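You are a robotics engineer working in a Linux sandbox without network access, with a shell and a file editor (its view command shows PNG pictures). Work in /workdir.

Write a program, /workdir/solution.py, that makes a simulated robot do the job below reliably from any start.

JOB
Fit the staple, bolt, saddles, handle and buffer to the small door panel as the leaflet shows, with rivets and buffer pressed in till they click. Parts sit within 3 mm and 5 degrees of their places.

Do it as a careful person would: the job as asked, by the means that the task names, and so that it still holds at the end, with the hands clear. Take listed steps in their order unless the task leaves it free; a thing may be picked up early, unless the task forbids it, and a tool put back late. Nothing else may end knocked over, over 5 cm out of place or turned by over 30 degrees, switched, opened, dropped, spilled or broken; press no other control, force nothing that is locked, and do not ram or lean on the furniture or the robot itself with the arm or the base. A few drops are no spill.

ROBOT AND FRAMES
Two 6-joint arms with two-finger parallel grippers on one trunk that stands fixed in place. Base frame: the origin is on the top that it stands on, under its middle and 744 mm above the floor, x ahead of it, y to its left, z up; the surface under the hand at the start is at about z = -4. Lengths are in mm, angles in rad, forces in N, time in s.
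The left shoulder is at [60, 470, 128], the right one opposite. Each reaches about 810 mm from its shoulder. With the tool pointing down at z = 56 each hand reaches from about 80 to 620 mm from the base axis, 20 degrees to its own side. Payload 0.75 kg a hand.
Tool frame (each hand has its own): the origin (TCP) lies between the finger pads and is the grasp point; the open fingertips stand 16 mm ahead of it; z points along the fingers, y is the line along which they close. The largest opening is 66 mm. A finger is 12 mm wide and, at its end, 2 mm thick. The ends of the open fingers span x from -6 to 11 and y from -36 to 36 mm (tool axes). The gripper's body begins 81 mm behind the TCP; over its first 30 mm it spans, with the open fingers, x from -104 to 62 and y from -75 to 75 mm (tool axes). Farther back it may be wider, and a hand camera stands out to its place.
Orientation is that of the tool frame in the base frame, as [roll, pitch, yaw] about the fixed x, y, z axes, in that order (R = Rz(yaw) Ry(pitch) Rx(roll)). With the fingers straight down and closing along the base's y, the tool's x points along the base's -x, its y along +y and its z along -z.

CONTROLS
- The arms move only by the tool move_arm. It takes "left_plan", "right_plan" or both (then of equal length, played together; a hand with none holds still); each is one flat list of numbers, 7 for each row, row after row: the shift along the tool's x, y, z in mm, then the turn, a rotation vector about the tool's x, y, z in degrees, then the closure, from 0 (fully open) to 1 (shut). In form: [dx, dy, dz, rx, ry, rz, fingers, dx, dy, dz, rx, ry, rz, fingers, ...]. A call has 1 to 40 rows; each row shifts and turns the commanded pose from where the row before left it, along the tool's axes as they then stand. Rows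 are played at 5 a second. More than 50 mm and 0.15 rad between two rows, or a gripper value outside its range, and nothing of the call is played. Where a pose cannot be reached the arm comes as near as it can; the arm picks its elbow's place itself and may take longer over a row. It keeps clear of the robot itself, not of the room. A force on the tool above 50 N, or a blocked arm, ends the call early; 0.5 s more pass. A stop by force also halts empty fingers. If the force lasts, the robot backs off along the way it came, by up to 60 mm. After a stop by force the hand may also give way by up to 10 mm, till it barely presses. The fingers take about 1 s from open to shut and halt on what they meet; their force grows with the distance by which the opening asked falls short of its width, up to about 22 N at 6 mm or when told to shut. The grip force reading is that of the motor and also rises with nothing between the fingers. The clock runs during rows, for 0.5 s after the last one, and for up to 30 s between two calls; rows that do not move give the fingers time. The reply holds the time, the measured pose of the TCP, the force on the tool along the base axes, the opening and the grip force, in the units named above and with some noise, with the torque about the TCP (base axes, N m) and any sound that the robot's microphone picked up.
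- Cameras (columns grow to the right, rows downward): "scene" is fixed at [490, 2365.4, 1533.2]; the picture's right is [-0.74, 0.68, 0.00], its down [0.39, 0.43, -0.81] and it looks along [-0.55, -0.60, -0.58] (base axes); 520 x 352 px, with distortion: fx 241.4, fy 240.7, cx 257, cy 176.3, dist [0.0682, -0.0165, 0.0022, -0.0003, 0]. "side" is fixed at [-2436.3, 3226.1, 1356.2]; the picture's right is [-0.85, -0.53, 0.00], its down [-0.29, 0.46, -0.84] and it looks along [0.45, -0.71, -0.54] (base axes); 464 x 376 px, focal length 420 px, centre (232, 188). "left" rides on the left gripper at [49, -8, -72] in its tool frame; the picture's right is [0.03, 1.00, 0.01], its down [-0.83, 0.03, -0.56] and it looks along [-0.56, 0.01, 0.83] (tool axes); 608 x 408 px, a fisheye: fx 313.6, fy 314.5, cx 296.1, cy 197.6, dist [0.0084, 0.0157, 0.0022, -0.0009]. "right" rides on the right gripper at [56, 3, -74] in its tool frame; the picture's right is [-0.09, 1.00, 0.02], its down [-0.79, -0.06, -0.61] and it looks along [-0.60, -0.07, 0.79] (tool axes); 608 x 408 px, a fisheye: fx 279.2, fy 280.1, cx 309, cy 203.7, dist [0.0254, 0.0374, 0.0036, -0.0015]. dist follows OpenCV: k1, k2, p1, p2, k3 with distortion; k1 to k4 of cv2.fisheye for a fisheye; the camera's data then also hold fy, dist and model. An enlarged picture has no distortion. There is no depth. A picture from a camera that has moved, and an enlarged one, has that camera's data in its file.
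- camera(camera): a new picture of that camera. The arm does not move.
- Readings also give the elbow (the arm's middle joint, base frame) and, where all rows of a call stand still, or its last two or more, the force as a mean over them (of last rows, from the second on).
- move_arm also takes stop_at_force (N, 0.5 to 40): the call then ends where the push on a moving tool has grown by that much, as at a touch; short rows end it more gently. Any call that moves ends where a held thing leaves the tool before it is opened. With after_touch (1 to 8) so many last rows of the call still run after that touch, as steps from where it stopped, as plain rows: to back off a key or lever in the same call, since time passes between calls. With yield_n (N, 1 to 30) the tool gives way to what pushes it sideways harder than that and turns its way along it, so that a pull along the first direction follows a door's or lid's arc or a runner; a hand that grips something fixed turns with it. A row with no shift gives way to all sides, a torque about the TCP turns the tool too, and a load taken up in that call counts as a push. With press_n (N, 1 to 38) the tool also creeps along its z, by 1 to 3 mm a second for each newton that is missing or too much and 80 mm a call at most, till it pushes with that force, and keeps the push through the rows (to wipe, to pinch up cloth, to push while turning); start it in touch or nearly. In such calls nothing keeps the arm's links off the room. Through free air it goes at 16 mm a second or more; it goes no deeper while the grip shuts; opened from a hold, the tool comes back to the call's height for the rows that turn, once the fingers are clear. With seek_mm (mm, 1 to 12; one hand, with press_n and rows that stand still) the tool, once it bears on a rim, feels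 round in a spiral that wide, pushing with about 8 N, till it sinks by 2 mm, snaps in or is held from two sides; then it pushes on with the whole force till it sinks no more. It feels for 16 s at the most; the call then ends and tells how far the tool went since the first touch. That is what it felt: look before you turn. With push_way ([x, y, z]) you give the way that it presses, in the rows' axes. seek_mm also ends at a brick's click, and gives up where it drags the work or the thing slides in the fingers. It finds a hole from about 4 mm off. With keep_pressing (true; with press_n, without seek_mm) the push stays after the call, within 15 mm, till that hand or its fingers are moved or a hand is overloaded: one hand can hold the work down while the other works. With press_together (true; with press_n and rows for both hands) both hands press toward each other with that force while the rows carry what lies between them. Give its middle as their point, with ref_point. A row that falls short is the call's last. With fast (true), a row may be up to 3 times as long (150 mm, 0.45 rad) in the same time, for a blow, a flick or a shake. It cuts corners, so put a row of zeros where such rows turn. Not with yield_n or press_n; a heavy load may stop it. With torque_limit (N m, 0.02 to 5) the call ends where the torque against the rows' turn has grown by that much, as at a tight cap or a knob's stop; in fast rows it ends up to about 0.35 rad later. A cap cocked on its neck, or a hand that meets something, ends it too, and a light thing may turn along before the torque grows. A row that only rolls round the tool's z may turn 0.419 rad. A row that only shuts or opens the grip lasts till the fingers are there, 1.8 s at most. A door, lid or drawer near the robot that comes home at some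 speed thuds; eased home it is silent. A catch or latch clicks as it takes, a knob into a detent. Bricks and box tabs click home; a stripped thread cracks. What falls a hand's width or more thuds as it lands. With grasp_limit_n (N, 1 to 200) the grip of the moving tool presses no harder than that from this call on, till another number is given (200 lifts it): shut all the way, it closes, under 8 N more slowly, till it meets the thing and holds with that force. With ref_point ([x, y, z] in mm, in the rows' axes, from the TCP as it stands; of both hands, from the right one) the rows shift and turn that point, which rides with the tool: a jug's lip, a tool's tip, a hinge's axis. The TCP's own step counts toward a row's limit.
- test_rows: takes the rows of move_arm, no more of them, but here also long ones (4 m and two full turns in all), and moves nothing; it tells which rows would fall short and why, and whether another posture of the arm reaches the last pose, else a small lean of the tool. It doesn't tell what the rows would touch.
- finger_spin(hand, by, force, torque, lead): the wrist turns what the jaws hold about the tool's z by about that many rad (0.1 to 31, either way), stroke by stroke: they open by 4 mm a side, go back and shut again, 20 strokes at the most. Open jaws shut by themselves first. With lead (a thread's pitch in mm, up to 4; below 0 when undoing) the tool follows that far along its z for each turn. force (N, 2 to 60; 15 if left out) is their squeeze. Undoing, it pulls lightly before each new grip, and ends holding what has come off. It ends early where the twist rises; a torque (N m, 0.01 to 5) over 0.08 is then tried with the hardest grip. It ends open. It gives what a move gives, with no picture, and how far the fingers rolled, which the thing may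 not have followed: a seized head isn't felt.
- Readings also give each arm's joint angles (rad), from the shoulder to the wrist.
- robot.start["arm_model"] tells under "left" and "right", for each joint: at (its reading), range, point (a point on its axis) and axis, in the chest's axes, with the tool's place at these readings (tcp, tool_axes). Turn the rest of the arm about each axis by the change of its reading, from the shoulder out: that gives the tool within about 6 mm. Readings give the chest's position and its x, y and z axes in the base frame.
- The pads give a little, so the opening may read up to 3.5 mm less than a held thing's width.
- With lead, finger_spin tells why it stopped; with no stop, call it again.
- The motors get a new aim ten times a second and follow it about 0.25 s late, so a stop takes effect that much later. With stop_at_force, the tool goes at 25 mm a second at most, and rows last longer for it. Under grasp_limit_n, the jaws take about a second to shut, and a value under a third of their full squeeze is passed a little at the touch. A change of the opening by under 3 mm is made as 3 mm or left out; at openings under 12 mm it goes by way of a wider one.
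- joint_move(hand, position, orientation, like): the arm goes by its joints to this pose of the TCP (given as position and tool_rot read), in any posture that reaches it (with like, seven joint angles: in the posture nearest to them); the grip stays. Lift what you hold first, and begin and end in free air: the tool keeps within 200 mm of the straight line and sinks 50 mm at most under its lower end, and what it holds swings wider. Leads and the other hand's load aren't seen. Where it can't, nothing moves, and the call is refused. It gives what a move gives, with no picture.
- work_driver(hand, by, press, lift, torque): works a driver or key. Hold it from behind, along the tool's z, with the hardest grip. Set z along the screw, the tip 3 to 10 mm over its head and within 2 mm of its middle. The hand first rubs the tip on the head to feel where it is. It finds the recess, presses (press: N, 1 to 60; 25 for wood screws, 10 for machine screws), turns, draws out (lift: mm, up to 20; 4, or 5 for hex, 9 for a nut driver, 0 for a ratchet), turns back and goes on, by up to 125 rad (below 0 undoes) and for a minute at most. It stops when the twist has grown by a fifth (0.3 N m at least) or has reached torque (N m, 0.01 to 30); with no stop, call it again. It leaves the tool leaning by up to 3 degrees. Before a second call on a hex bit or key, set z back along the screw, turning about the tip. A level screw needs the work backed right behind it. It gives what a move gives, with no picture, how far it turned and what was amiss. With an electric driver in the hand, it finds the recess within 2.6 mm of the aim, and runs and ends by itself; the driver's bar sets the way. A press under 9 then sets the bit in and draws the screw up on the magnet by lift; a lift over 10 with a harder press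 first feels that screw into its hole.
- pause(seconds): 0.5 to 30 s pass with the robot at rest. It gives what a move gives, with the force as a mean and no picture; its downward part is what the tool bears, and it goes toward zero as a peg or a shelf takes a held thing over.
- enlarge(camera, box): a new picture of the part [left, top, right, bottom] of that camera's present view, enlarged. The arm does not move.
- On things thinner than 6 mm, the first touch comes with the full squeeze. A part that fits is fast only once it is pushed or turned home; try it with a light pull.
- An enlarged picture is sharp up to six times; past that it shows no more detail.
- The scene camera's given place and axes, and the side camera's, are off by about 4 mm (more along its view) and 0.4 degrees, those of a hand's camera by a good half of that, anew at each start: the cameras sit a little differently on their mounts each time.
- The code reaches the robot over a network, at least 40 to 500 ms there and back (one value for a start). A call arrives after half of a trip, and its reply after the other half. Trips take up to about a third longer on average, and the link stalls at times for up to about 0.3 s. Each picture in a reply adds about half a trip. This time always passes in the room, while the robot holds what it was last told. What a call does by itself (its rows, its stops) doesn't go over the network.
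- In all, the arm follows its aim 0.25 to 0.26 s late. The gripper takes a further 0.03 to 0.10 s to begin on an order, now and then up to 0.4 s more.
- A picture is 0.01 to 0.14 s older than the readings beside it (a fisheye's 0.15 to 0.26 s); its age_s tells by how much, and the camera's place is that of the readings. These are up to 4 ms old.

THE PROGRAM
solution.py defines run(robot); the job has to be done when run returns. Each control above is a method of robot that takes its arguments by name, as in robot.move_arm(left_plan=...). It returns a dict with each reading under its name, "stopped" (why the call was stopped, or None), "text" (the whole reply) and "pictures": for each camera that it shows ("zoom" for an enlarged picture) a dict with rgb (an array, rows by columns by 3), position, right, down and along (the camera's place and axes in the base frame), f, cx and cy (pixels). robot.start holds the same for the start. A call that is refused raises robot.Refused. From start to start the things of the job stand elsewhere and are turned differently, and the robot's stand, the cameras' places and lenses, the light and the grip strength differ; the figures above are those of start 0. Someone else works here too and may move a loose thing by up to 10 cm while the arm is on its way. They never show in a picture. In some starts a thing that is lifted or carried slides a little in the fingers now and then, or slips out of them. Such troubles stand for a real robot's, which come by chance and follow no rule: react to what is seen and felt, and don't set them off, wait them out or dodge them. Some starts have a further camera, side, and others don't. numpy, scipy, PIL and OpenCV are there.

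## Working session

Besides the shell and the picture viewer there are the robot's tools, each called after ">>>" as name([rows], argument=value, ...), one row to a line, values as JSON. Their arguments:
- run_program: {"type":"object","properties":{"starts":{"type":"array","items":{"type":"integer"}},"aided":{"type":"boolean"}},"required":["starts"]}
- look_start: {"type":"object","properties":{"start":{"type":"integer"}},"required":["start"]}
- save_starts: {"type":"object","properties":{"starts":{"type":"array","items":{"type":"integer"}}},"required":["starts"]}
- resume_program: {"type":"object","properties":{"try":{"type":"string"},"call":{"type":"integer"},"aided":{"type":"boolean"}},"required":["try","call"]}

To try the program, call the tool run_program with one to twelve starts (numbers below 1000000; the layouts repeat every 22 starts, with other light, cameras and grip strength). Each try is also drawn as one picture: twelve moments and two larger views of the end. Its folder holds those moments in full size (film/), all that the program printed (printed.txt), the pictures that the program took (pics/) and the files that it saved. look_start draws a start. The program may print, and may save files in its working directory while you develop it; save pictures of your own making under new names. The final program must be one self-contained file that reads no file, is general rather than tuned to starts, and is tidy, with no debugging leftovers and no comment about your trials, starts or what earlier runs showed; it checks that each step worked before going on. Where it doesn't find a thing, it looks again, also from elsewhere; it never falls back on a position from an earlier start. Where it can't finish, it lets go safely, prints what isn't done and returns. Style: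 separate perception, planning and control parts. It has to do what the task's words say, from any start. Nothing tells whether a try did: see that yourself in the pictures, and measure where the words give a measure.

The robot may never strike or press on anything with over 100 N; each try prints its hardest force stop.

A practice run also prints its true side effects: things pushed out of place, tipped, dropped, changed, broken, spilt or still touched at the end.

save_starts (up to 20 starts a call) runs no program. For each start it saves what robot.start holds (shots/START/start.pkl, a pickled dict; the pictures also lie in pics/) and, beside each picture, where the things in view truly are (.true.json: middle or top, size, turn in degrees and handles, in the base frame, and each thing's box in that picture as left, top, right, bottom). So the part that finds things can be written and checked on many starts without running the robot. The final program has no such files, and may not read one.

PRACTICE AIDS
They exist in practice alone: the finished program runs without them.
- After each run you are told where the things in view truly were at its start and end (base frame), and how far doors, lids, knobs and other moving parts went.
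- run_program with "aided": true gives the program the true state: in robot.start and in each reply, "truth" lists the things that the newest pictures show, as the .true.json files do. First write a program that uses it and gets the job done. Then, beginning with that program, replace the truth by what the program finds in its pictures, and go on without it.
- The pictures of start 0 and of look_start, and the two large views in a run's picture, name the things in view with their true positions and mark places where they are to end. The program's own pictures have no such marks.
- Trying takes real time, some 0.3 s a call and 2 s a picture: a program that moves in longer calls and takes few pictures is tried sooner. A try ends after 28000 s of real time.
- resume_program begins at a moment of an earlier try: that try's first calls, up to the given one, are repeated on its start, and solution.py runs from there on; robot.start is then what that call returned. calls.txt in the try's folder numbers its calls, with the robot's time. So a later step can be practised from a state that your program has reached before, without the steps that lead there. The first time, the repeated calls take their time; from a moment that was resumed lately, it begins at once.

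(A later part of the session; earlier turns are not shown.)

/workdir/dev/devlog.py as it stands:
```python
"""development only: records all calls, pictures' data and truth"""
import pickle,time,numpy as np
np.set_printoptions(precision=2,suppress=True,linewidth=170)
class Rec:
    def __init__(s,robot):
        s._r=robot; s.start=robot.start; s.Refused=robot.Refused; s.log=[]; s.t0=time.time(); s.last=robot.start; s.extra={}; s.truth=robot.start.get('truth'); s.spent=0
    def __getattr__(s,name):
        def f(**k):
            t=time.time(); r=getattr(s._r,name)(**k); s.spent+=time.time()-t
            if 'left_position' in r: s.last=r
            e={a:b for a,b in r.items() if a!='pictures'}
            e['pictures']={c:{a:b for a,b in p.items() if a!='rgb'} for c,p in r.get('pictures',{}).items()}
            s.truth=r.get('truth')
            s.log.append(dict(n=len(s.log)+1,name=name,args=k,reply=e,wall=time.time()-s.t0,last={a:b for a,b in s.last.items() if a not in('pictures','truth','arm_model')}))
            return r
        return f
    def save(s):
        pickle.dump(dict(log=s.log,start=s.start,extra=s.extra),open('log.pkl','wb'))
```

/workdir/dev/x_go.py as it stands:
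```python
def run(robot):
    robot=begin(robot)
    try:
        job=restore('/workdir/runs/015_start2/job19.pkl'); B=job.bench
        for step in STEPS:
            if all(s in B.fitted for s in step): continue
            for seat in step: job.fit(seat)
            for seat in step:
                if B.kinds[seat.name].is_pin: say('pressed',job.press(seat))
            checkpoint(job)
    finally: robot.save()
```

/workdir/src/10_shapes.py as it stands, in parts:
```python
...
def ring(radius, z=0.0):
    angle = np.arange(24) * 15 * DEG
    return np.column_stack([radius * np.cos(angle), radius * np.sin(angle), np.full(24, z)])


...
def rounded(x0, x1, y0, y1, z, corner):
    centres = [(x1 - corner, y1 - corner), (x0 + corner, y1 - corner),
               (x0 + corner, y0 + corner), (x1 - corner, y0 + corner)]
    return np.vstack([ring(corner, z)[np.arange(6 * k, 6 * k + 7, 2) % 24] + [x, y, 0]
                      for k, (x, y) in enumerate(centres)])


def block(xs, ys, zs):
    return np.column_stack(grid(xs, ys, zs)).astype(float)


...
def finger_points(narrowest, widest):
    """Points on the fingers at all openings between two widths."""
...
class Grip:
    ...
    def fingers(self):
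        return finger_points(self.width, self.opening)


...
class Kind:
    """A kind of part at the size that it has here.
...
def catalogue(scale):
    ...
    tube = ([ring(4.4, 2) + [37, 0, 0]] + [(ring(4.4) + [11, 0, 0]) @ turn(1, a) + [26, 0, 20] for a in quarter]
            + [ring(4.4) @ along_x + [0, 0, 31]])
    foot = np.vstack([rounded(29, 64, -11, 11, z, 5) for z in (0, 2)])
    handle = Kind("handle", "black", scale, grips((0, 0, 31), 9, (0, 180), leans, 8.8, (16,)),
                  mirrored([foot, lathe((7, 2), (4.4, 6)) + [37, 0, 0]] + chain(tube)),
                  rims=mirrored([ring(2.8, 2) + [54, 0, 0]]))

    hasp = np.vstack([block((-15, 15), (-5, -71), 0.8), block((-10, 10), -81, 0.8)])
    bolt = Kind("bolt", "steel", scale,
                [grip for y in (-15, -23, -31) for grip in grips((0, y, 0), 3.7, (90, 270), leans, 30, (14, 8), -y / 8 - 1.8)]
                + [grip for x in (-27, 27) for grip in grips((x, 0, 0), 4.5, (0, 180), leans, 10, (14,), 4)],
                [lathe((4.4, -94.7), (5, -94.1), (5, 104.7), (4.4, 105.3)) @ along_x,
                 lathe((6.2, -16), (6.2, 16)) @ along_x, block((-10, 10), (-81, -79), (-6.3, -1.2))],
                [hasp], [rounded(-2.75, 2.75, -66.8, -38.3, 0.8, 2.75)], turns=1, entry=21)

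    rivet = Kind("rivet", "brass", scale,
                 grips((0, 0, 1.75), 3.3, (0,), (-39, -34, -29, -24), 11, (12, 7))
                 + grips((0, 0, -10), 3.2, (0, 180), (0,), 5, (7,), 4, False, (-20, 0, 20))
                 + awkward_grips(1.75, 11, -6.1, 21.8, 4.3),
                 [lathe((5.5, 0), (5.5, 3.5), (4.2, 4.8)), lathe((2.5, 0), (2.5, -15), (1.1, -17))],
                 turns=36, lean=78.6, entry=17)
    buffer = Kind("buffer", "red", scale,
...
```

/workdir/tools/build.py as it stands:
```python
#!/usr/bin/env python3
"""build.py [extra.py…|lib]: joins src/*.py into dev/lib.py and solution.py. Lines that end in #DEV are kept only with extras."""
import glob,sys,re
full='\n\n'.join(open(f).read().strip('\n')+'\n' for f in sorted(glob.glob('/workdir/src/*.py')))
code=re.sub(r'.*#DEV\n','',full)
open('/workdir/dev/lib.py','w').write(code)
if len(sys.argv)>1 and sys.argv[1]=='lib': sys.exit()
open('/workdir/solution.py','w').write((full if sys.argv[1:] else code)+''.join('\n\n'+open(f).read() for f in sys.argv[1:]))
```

View /tmp/m.png

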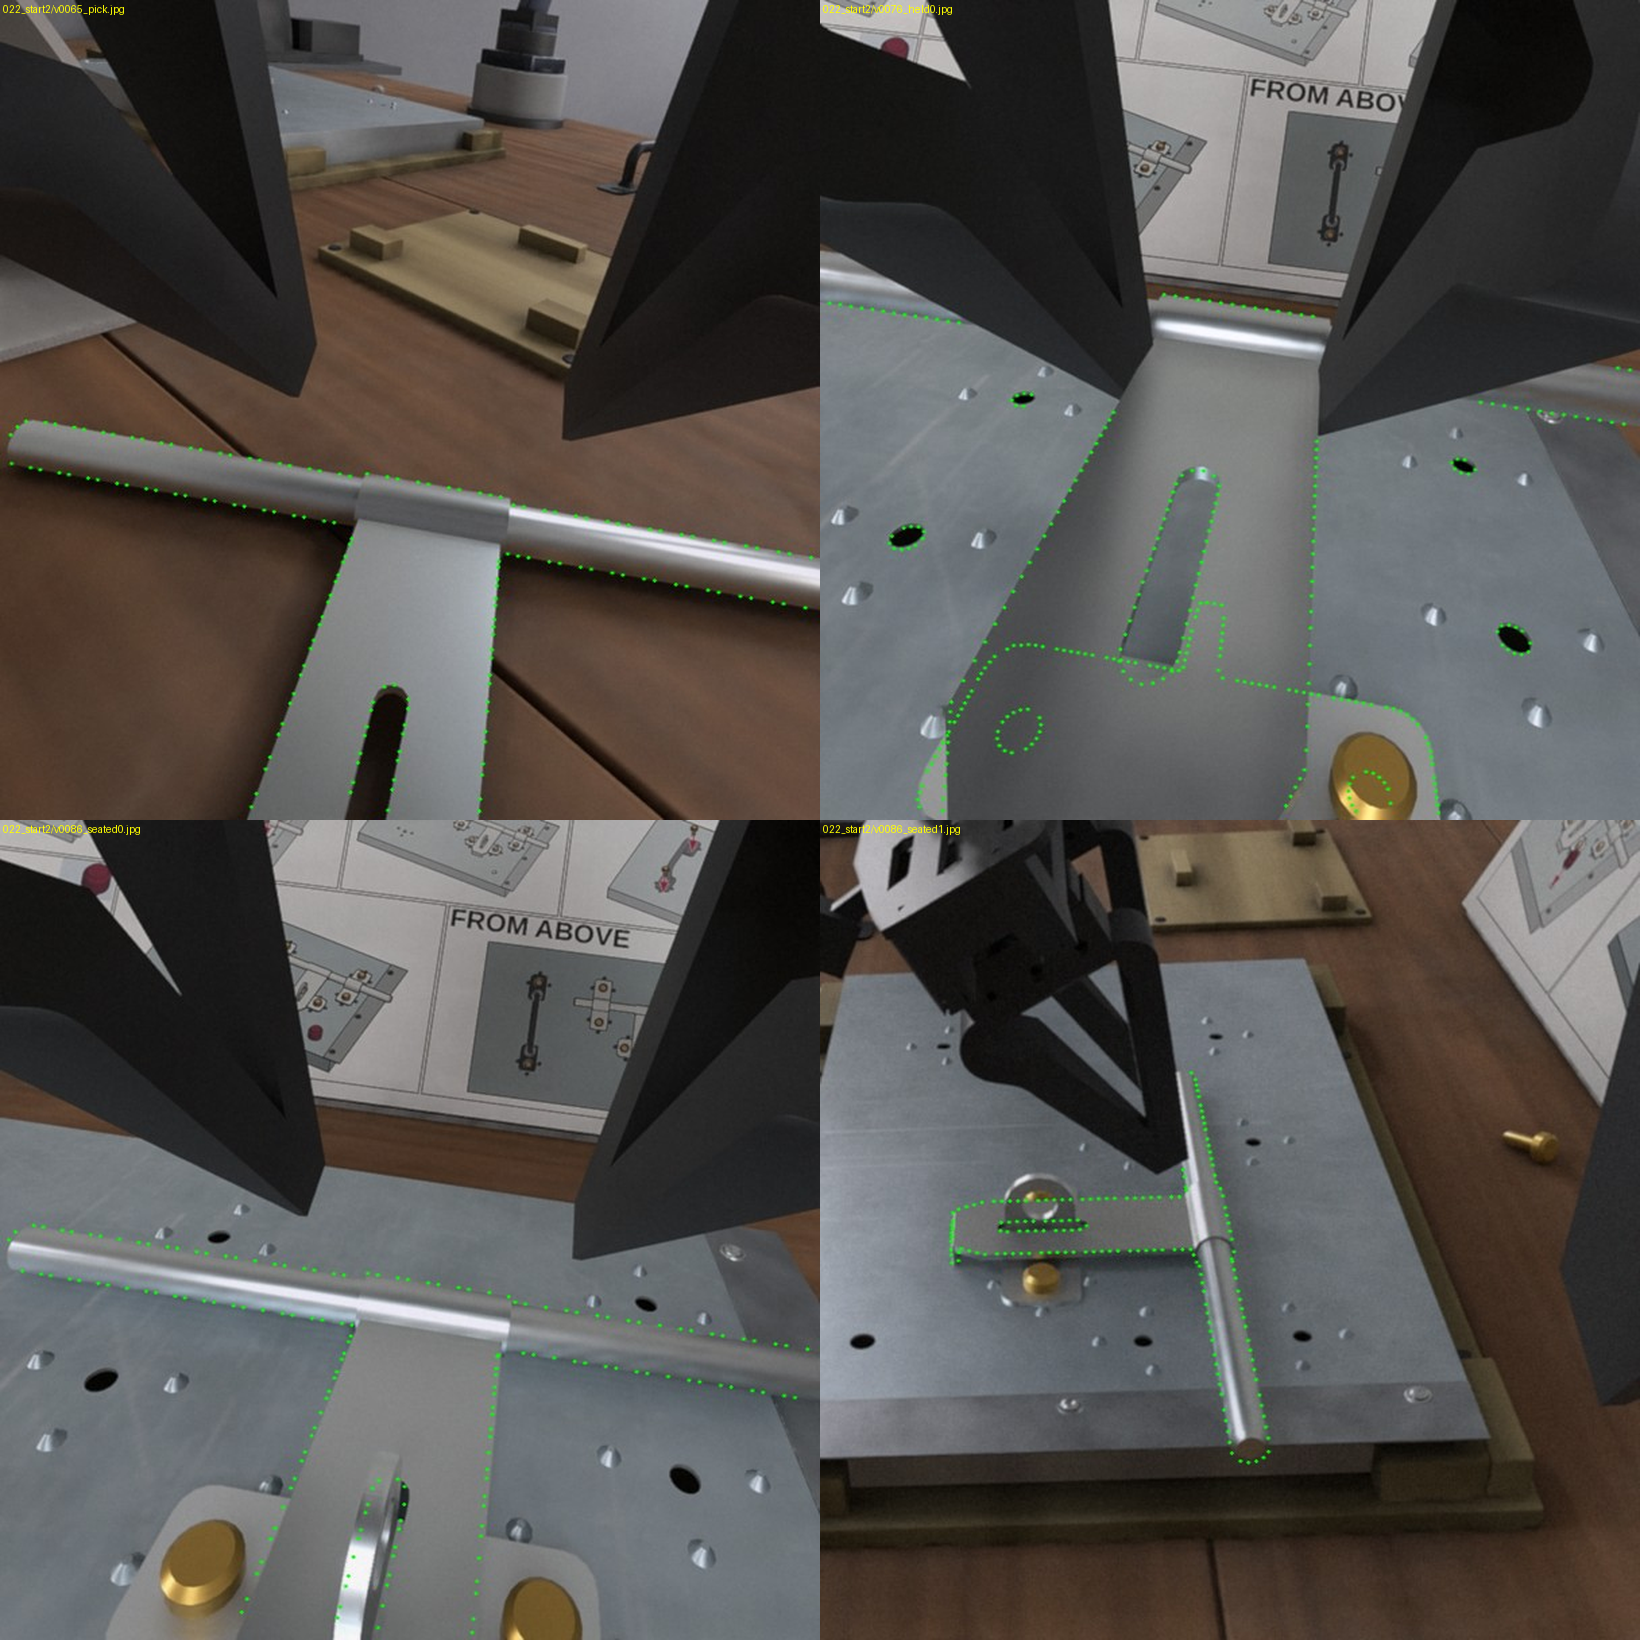

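```bash
cd /workdir && python3 - <<'E'
s=open('src/10_shapes.py').read()
s=s.replace("return finger_points(self.width, self.opening)","return finger_points(self.width + 5, self.opening)")
s=s.replace("[rounded(-2.75, 2.75, -66.8, -38.3, 0.8, 2.75)]","[slot]")
s=s.replace('''    bolt = Kind(''','''    slot = np.vstack([ring(2.75, 0.8) - [0, 41, 0], block((-2.75, 2.75), -65.4, 0.8)])
    bolt = Kind(''')
open('src/10_shapes.py','w').write(s)
E
sed -i 's#015_start2/job19#022_start2/job86#' dev/x_go.py; python3 tools/build.py dev/devjob.py dev/x_go.py
```

```text
(no output)
```

>>> resume_program(try="022_start2", call=181, aided=true)

```text
start 2: the program crashed; ended at 397 s after 23 calls; force stops 0; side effects: none; picture: runs/023_start2/film.png
truly, at the start (base frame, mm): wide-footed staple middle [261.0, -213.0, 4.0], turned -6.0 degrees; heavy hasp bolt middle [513.0, 385.0, -3.0], turned 126.0 degrees; bolt saddle middle [140.0, -362.0, -2.0], turned -101.0 degrees; bolt saddle middle [78.0, -145.0, -2.0], turned -140.0 degrees; pull handle middle [124.0, 228.0, 9.0], turned -92.0 degrees; brass rivet middle [456.0, -153.0, -5.0], turned -88.0 degrees; brass rivet middle [136.0, -286.0, -5.0], turned -173.0 degrees; brass rivet middle [408.0, -212.0, -5.0], turned 32.0 degrees; brass rivet middle [528.0, -280.0, -5.0], turned 28.0 degrees; brass rivet middle [446.0, 17.0, -5.0], turned 126.0 degrees; brass rivet middle [199.0, -416.0, -5.0], turned 176.0 degrees; brass rivet middle [359.0, -259.0, -5.0], turned -11.0 degrees; brass rivet middle [534.0, -320.0, -5.0], turned 31.0 degrees; rubber buffer middle [425.0, -302.0, 0.0], turned -69.0 degrees; hinge carton middle [174.0, 723.0, 1.0], turned 173.0 degrees
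truly, at the end (base frame, mm): wide-footed staple middle [279.0, -83.0, 32.0], turned 93.0 degrees; heavy hasp bolt middle [293.0, -88.0, 25.0], turned -86.0 degrees; bolt saddle middle [140.0, -362.0, -2.0], turned -101.0 degrees; pull handle middle [124.0, 228.0, 9.0], turned -92.0 degrees; brass rivet middle [136.0, -286.0, -5.0], turned -173.0 degrees; brass rivet middle [280.0, -105.0, 16.0], turned -88.0 degrees; brass rivet middle [528.0, -280.0, -5.0], turned 28.0 degrees; brass rivet middle [199.0, -416.0, -5.0], turned 176.0 degrees; rubber buffer middle [425.0, -302.0, 0.0], turned -69.0 degrees; small door panel middle [292.0, -27.0, 10.0], turned -87.0 degrees; hinge carton middle [174.0, 723.0, 1.0], turned 173.0 degrees
Traceback (most recent call last):
  File "solution.py", line 1689, in run
    for seat in step: job.fit(seat)
                      ~~~~~~~^^^^^^
  File "solution.py", line 1629, in fit
    self.place(move, self.pick(move))
                     ~~~~~~~~~^^^^^^
  File "solution.py", line 1534, in pick
    raise Setback(f"the {kind.name} is no longer where it was")
<run_path>.Setback: the saddle is no longer where it was
```

```bash
cd /workdir && cat runs/023_start2/notes.txt | cut -c1-200
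```

```text
[0] move saddle right True 2.3 [  79.31 -145.8    -1.71] grip 7
[3]  pick moved [-0.15 -0.01  0.2 ] 0.77 1.0
[5]    settle 1 [-0.5   0.54  0.15]
[6]  at grip [ 0.14  0.21 -0.  ]
[7]  shut 13.0 14.4 [ 1.09  0.12 -0.29]
[11]   drift right [-0.08 -0.64  0.12] 0.58 0.27
[11]   drift left [ 0.27 -0.56 -1.03] 0.4 0.79
[11]  held [ 0.06  0.38  0.74  0.13 -0.11 -0.1 ] 0.39
[16]    settle 4 [-0.41 -0.36 -0.23]
[17]  down [0.05 0.58 0.97] -2 7.5 [-0.96, -1.34, 11.5]
[21]   drift right [-0.85 -0.28 -1.  ] 0.47 0.22
[21]   drift left [-0.6  -0.17 -0.29] 0.34 0.8
[21]  seated saddle [ 0.41  0.43 -0.13  0.22 -0.05 -0.33] 0.5 0.68
[21] checkpoint  wall 33
[21] move saddle right True 3.0 [ 141.91 -362.49   -1.7 ] grip 5
```

```bash
cd /workdir; ls; wc -l src/*; cat src/00_head.py src/10_shapes.py
```

```text
dev
pics
runs
shots
solution.py
src
start0
tools
  170 src/00_head.py
  228 src/10_shapes.py
  266 src/20_camera.py
  188 src/30_recognition.py
  193 src/40_bench.py
  226 src/50_planning.py
  136 src/60_control.py
  214 src/70_job.py
 1621 total
"""Fits the staple, bolt, saddles, handle, rivets and buffer to the small door panel.

Both arms are first calibrated against the panel's holes. Then the bench is surveyed and the parts
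are fitted in the leaflet's order; each one is measured in the hand before it is set down and is
looked at again afterwards. Lengths are in mm, angles in rad, poses are 4 x 4 matrices.
"""
import copy
import itertools
from dataclasses import dataclass
from functools import cached_property

import cv2
import numpy as np
from scipy import ndimage
from scipy.optimize import least_squares
from scipy.spatial import ConvexHull
from scipy.spatial.transform import Rotation

SIDES = ("right", "left")
DEG = np.pi / 180
UP = np.array([0.0, 0.0, 1.0])


class Setback(Exception):
    """A step did not work out; it may be tried again after a new look."""


# ======================================================================================
# Geometry
# ======================================================================================

def turn(axis, angle):
    """Rotation(s) about the x, y or z axis (0, 1, 2)."""
    angle = np.asarray(angle, float)
    i, j = (axis + 1) % 3, (axis + 2) % 3
    out = np.zeros(angle.shape + (3, 3))
    out[..., axis, axis] = 1
    out[..., i, i] = out[..., j, j] = np.cos(angle)
    out[..., j, i] = np.sin(angle)
    out[..., i, j] = -np.sin(angle)
    return out


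def pose(rotation=None, position=(0, 0, 0)):
    rotation = np.eye(3) if rotation is None else rotation
    position = np.asarray(position, float)
    out = np.zeros(np.broadcast_shapes(rotation.shape[:-2], position.shape[:-1]) + (4, 4))
    out[..., :3, :3], out[..., :3, 3], out[..., 3, 3] = rotation, position, 1
    return out


def invert(frame):
    back = np.swapaxes(frame[..., :3, :3], -1, -2)
    return pose(back, -(back @ frame[..., :3, 3:])[..., 0])


def apply(frame, points):
    """Points (one, or rows of them) moved by one pose or by a stack of poses."""
    points = np.asarray(points, float)
    if points.ndim == 1:
        return frame[..., :3, :3] @ points + frame[..., :3, 3]
    return points @ np.swapaxes(frame[..., :3, :3], -1, -2) + frame[..., None, :3, 3]


def shifted(frame, offset):
    return pose(frame[..., :3, :3], frame[..., :3, 3] + offset)


def from_twist(twist):
    """Pose from a shift and a rotation vector."""
    return pose(Rotation.from_rotvec(twist[3:]).as_matrix(), twist[:3])


def to_twist(frame):
    return np.concatenate([frame[..., :3, 3], Rotation.from_matrix(frame[..., :3, :3]).as_rotvec()], -1)


def nudged(frame, twist, pivot):
    """The pose after a shift and a turn about a pivot, both given in the outer frame."""
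    return shifted(from_twist(twist) @ shifted(frame, -pivot), pivot)


def norm(vectors):
    return np.linalg.norm(vectors, axis=-1)


def unit(vectors):
    vectors = np.asarray(vectors, float)
    return vectors / np.maximum(norm(vectors), 1e-9)[..., None]


def angle_between(a, b):
    return np.arccos(np.clip((unit(a) * unit(b)).sum(-1), -1, 1))


def swing(a, b):
    """Rotation vector of the shortest turn that takes direction a to direction b."""
    return unit(np.cross(a, b)) * angle_between(a, b)


def grid(*axes):
    """All combinations of the given values, one array for each."""
    return [values.ravel() for values in np.meshgrid(*axes, indexing="ij")]


class Kinematics:
    """One six-joint arm with a spherical wrist, elbow up and wrist bent forward."""

    def __init__(self, start, side):
        model = start["arm_model"][side]
        points = np.array(model["point"])
        upper = points[3] - points[1]
        self.sign = np.sign(model["axis"][0][2])
        self.shoulder = points[1] + np.round(start["chest position"])
        self.upper, self.fore = norm(upper), norm(points[5] - points[3])
        self.hand = norm(model["tcp"] - points[5])
        ahead = turn(2, self.sign * model["at"][0])[:, 0]
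        self.crank = np.arctan2(upper @ ahead, upper[2]) - model["at"][1]
        limits = np.delete(model["range"], 2, axis=0)
        self.low = np.maximum(limits[:, 0] + 0.08, [-9, -9, self.crank + 0.3, -2.3, 0.3, -9])
        self.high = np.minimum(limits[:, 1] - 0.08, [9, 9, 2.85, 2.3, 2.05, 9])

    def frames(self, q):
        """Elbow, wrist, the six joint axes and the tool's pose."""
        q = np.moveaxis(np.asarray(q, float), -1, 0)
        waist = turn(2, self.sign * q[0])
        fore = waist @ turn(1, q[1] + q[2])
        rolled = fore @ turn(2, self.sign * q[3])
        tool = rolled @ turn(1, q[4]) @ turn(2, self.sign * q[5])
        elbow = self.shoulder + self.upper * (waist @ turn(1, q[1] + self.crank))[..., 2]
        wrist = elbow + self.fore * fore[..., 2]
        axes = np.stack([self.sign * waist[..., 2], waist[..., 1], waist[..., 1],
                         self.sign * fore[..., 2], rolled[..., 1], self.sign * tool[..., 2]], -2)
        return elbow, wrist, axes, pose(tool, wrist + self.hand * tool[..., 2])

    def forward(self, q):
        return self.frames(q)[3]

    def inverse(self, tool):
        """Joint angles for tool poses; a pose out of reach gives a stretched arm."""
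        x, y, z = np.moveaxis(tool[..., :3, 3] - self.hand * tool[..., :3, 2] - self.shoulder, -1, 0)
        cosine = (x * x + y * y + z * z - self.upper ** 2 - self.fore ** 2) / (2 * self.upper * self.fore)
        bend, heading = np.arccos(np.clip(cosine, -1, 1)), np.arctan2(y, x)
        lean = (np.arctan2(np.hypot(x, y), z)
                - np.arctan2(self.fore * np.sin(bend), self.upper + self.fore * np.cos(bend)))
        m = np.swapaxes(turn(2, heading) @ turn(1, lean + bend), -1, -2) @ tool[..., :3, :3]
        return np.stack([self.sign * heading, lean - self.crank, bend + self.crank,
                         self.sign * np.arctan2(m[..., 1, 2], m[..., 0, 2]),
                         np.arccos(np.clip(m[..., 2, 2], -1, 1)),
                         self.sign * np.arctan2(m[..., 2, 1], -m[..., 2, 0])], -1)

    def slack(self, q):
        """Distance to the nearest joint limit or singular posture; below 0 when beyond it."""
        return np.minimum(q - self.low, self.high - q).min(-1)

    def jacobian(self, q, point):
        """Shift of a point on the tool and turn of the tool, for each joint."""
        elbow, wrist, axes, _ = self.frames(q)
        origins = np.array([self.shoulder, self.shoulder, elbow, wrist, wrist, wrist])
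        return np.hstack([np.cross(axes, point - origins), axes]).T

    def gravity(self, q):
        """Torque of the arm's own weight on each joint, in N m."""
        elbow, wrist, _, tool = self.frames(q)
        links = ((2, 7.7, self.shoulder + 0.65 * (elbow - self.shoulder)),
                 (3, 12.5, (elbow + wrist) / 2), (6, 9.5, wrist + 120 * tool[:3, 2]))
        torque = np.zeros(6)
        for joints, weight, centre in links:
            torque[:joints] -= weight * self.jacobian(q, centre)[2, :joints] / 1000
        return torque
# ======================================================================================
# The things of the job, at size factor 1, and the hand. Shapes are lists of convex pieces.
# ======================================================================================

def ring(radius, z=0.0):
    angle = np.arange(24) * 15 * DEG
    return np.column_stack([radius * np.cos(angle), radius * np.sin(angle), np.full(24, z)])


def lathe(*profile):
    return np.vstack([ring(radius, z) for radius, z in profile])


def rounded(x0, x1, y0, y1, z, corner):
    centres = [(x1 - corner, y1 - corner), (x0 + corner, y1 - corner),
               (x0 + corner, y0 + corner), (x1 - corner, y0 + corner)]
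    return np.vstack([ring(corner, z)[np.arange(6 * k, 6 * k + 7, 2) % 24] + [x, y, 0]
                      for k, (x, y) in enumerate(centres)])


def block(xs, ys, zs):
    return np.column_stack(grid(xs, ys, zs)).astype(float)


def chain(sections):
    return [np.vstack(pair) for pair in zip(sections, sections[1:])]


def mirrored(pieces):
    return pieces + [piece * [-1, 1, 1] for piece in pieces]


# Panel frame: on its top face, in the middle of the left saddle, x along the bolt.
PANEL_HOLES = np.array([[36, -52, 0], [84, -52, 0], [0, 23, 0], [0, -23, 0], [111, 23, 0], [111, -23, 0],
                        [-83, 19, 0], [-83, -89, 0], [107, -105, 0]], float)
PANEL_MIDDLE = np.array([6.0, -35.0, 0.0])
PANEL_TOP = 30.0
PANEL_IN_JIG = ([block((-155, 158), (-135, 65), (-30, 0)), block((-170, 163), (-151, 81), (-30, -22))]
                + [block(xs, (-146, 76), (-30, -8)) for xs in ((-166, -112), (95, 163))])

# Tool frame: the middle of the fingertips' edge, and the sections of a shut finger.
FINGERTIP = np.array([3.3, 0.0, 16.5])
FINGER = [block((-1.7, 8.3), (0, 1.5), 16.5), block((-23.5, 19.5), (5, 23.5), -35),
          block((-30, 28.5), (6, 25), -50), block((-28, 25), (6, 25), -60)]


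def studded(*spans):
    """Points all over a box, under 20 mm apart."""
    return block(*(np.linspace(low, high, int((high - low) / 20) + 2) for low, high in spans))


# The gripper's rail, its two cameras and the wrist.
HAND = np.vstack([studded((-20, 19), (-75, 75), (-98, -70)), studded((44, 63), (-19, 19), (-95, -70)),
                  studded((-112, -40), (-24, 24), (-135, -88)), lathe(*((35, z) for z in range(-225, -110, 22)))[::3]])


def finger_points(narrowest, widest):
    """Points on the fingers at all openings between two widths."""
    cuts = []
    for depth in (0, 4, 9, 16, 25, 36, 51, 66):
        xs = np.linspace(-1.7 - 0.42 * depth, 8.3 + max(0.215 * depth, 0.6 * depth - 20), 3 + min(depth // 9, 3))
        ys = np.linspace(narrowest / 2 + 0.1 * depth, widest / 2 + min(1.5 + 0.43 * depth, 25), 3)
        cuts.append(block(xs, np.append(ys, -ys), FINGERTIP[2] - depth))
    return np.vstack(cuts)


def hand_pieces(width):
    fingers = [(piece + [0, width / 2, 0]) * [1, sign, 1] for piece in chain(FINGER) for sign in (-1, 1)]
    return fingers, [HAND[ConvexHull(HAND).vertices]]


@dataclass(eq=False)
class Grip:
    """One way to hold a part: the tool's pose in the part's frame. Not every grip can seat it."""
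    tool: np.ndarray
    width: float
    opening: float
    cost: float
    seats: bool

    @cached_property
    def fingers(self):
        return finger_points(self.width + 5, self.opening)


def grips(point, depth, headings, leans, width, openings, cost=0.0, seats=True, rolls=(0,)):
    """Grips on a lying part, with a point of it between the fingers at some depth behind their tips."""
    return [(np.array(point), depth, turn(2, heading * DEG) @ turn(1, np.pi - lean * DEG) @ turn(0, roll * DEG),
             width, opening, cost + 8 / opening + abs(roll) / 8, seats)
            for heading, lean, roll, opening in itertools.product(headings, leans, rolls, openings)]


def awkward_grips(head, head_width, middle, length, depth):
    """Grips that get a pin out of a corner: askew on its head, or end to end."""
    leans = np.arange(-45, 46, 15)
    found = grips((0, 0, head), depth, (0, 180), leans, head_width, (12, 7), 0.5, False)
    found += grips((0, 0, head), depth, (-14, 14, 166, 194), leans, head_width, (10,), 4, False)
    for skew in (-15, 0, 15):
        found += grips((0, -skew / 7.5, middle), depth - 0.5, (90 + skew, 270 + skew), leans[1:-1], length, (7,),
                       6 + abs(skew) / 10, False)
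    return found


class Kind:
    """A kind of part at the size that it has here.

    Its outline is made by solids, by sheets (thin plates of which only the nearer face shows)
    and by the rims of holes. Sheets and rims are given by their top loop. The entry is the height
    over its seat at which a part begins to be guided into it. Pins (rivets and the buffer) lie on
    their side, are gripped with the fingertips on the table and are let go while they stand proud.
    """
    PLATE = 2.0

    def __init__(self, name, colour, scale, holds, solids, sheets=(), rims=(), turns=2, lean=0.0, entry=2.2):
        self.name, self.colour, self.scale, self.turns, self.entry = name, colour, scale, turns, scale * entry
        self.solids, self.sheets, self.rims = ([scale * piece for piece in group] for group in (solids, sheets, rims))
        self.pieces = [np.vstack([top, top - self.PLATE * scale * UP]) for top in self.sheets] + self.solids
        self.points = np.vstack(self.pieces + self.rims)
        self.middle = (self.points.min(0) + self.points.max(0)) / 2
        self.radius = norm(self.points - self.middle).max()
        self.symmetries = pose(turn(2, np.arange(turns) * 2 * np.pi / turns))
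        self.is_pin = lean > 0
        self.lying = turn(1, lean * DEG)
        self.grips = [Grip(pose(self.lying.T @ rotation, scale * point) @ pose(None, depth * UP - FINGERTIP),
                           scale * width, scale * width + opening, *rest)
                      for point, depth, rotation, width, opening, *rest in holds]
        self.proud = self.is_pin * self.entry / 4
        for grip in self.grips if self.is_pin else ():
            tips = apply(self.resting(self.lying, np.zeros(3)) @ grip.tool, grip.fingers)
            grip.tool = shifted(grip.tool, -tips[:, 2].min() * self.lying[2])

    @cached_property
    def probes(self):
        return np.vstack([studded(*zip(piece.min(0), piece.max(0))) for piece in self.pieces])

    @cached_property
    def seated(self):
        """What shows of the part when it is in its seat."""
        return Kind(self.name, self.colour, self.scale, [], [self.solids[0] / self.scale]) if self.is_pin else self

    def aligned(self, frame, reference):
        """Of the poses that look like this one, the nearest to a reference."""
        between = frame[:3, :3].T @ reference[:3, :3]
        angle = np.arctan2(between[1, 0] - between[0, 1], between[0, 0] + between[1, 1])
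        notch = 2 * np.pi / self.turns
        return frame @ pose(turn(2, angle if self.is_pin else notch * round(angle / notch)))

    def resting(self, rotation, spot):
        """Pose(s) of the part with these rotations, its middle over a spot on a level surface."""
        lowest = (self.points @ rotation[..., 2, :, None]).min((-1, -2))
        return pose(rotation, spot - rotation @ self.middle * [1, 1, 0] - lowest[..., None] * UP)


def catalogue(scale):
    """The kinds of parts by name. A pin's origin is under its head, the bolt's on its axis."""
    leans = np.arange(-40, 41, 10)
    quarter, half = np.linspace(0, np.pi / 2, 5), np.linspace(0, np.pi, 13)
    along_x = turn(1, np.pi / 2).T

    eye = np.vstack([block((-1.5, 1.5), (-11, 11), 2)]
                    + [block((-1.5, 1.5), 11 * np.cos(a), 15 + 11 * np.sin(a)) for a in half])
    staple = Kind("staple", "steel", scale,
                  grips((0, 0, 15), 8, (90, 270), leans, 3, (16,)) + grips((0, 0, 14), 6, (0, 180), leans, 22, (12,), 1.5),
                  [eye], [rounded(-33, 33, -12, 12, 2, 5)], mirrored([ring(2.8, 2) + [24, 0, 0]]))

    arch = [[(7.7, 0), (9.2, 2)], [(5.7, 3), (7.7, 4)]] + [[(r * np.cos(a), 6.1 + r * np.sin(a)) for r in (5.7, 7.7)]
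                                                           for a in quarter]
    saddle = Kind("saddle", "steel", scale, grips((0, 0, 5.5), 2.3, (90, 270), (-20, -10, 0, 10, 20), 15.4, (12,)),
                  mirrored(chain([np.vstack([block(x, (-11, 11), z) for x, z in cut]) for cut in arch])),
                  mirrored([np.maximum(rounded(0, 33, -11, 11, 2, 3), [8.5, -11, 0])]),
                  mirrored([ring(2.8, 2) + [23, 0, 0]]), entry=8)

    tube = ([ring(4.4, 2) + [37, 0, 0]] + [(ring(4.4) + [11, 0, 0]) @ turn(1, a) + [26, 0, 20] for a in quarter]
            + [ring(4.4) @ along_x + [0, 0, 31]])
    foot = np.vstack([rounded(29, 64, -11, 11, z, 5) for z in (0, 2)])
    handle = Kind("handle", "black", scale, grips((0, 0, 31), 9, (0, 180), leans, 8.8, (16,)),
                  mirrored([foot, lathe((7, 2), (4.4, 6)) + [37, 0, 0]] + chain(tube)),
                  rims=mirrored([ring(2.8, 2) + [54, 0, 0]]))

    hasp = np.vstack([block((-15, 15), (-5, -71), 0.8), block((-10, 10), -81, 0.8)])
    slot = np.vstack([ring(2.75, 0.8) - [0, 41, 0], block((-2.75, 2.75), -65.4, 0.8)])
    bolt = Kind("bolt", "steel", scale,
                [grip for y in (-15, -23, -31) for grip in grips((0, y, 0), 3.7, (90, 270), leans, 30, (14, 8), -y / 8 - 1.8)]
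                + [grip for x in (-27, 27) for grip in grips((x, 0, 0), 4.5, (0, 180), leans, 10, (14,), 4)],
                [lathe((4.4, -94.7), (5, -94.1), (5, 104.7), (4.4, 105.3)) @ along_x,
                 lathe((6.2, -16), (6.2, 16)) @ along_x, block((-10, 10), (-81, -79), (-6.3, -1.2))],
                [hasp], [slot], turns=1, entry=21)

    rivet = Kind("rivet", "brass", scale,
                 grips((0, 0, 1.75), 3.3, (0,), (-39, -34, -29, -24), 11, (12, 7))
                 + grips((0, 0, -10), 3.2, (0, 180), (0,), 5, (7,), 4, False, (-20, 0, 20))
                 + awkward_grips(1.75, 11, -6.1, 21.8, 4.3),
                 [lathe((5.5, 0), (5.5, 3.5), (4.2, 4.8)), lathe((2.5, 0), (2.5, -15), (1.1, -17))],
                 turns=36, lean=78.6, entry=17)
    buffer = Kind("buffer", "red", scale,
                  grips((0, 0, 6), 5, (0,), (-40, -35), 18, (12, 7)) + awkward_grips(5, 18, 2, 22, 5),
                  [lathe((9, 0), (9, 10), (7, 13)), lathe((3.5, 0), (3.5, -7.45), (2.2, -9))],
                  turns=36, lean=90, entry=9)
    return {kind.name: kind for kind in (staple, saddle, handle, bolt, rivet, buffer)}


def furniture(scale):
    """The rivet rack and the bolt's stand, which are screwed to the bench."""
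    holes = np.vstack([block((-60, -30, 0, 30), (-16, 16), 16), block((-73, 73), (-25, 25), 16)])
    rack = Kind("rack", "wood", scale, [], [block((-78, 78), (-30, 30), (0, 16))],
                rims=[ring(2.8) + hole for hole in holes] + [ring(3.8) + [62, 0, 16]])
    cleats = mirrored([block((37, 58), (30, 42), (0, 16))]) + [block((-16, 16), (-37.5, -29.5), (0, 16))]
    stand = Kind("stand", "wood", scale, [], [block((-65, 65), (-54, 54), (0, 6))] + cleats,
                 rims=[ring(3) + screw for screw in block((-60, 60), (-49, 49), 6)] + [cleat[1::2] for cleat in cleats])
    return rack, stand


@dataclass(eq=False)
class Seat:
    """The place of one part, in the panel's frame."""
    name: str
    position: tuple
    yaw: float = 0.0


def rivet_seats(*holes):
    return [Seat("rivet", PANEL_HOLES[hole] + Kind.PLATE * UP) for hole in holes]


STEPS = ([Seat("staple", (60, -52, 0))], rivet_seats(0, 1), [Seat("bolt", (60, 0, 6.2))],
         [Seat("saddle", (x, 0, 0), np.pi / 2) for x in (0, 111)], rivet_seats(2, 3, 4, 5),
         [Seat("handle", (-83, -35, 0), np.pi / 2)], rivet_seats(6, 7), [Seat("buffer", PANEL_HOLES[8])])
SEATS = [seat for step in STEPS for seat in step]
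```

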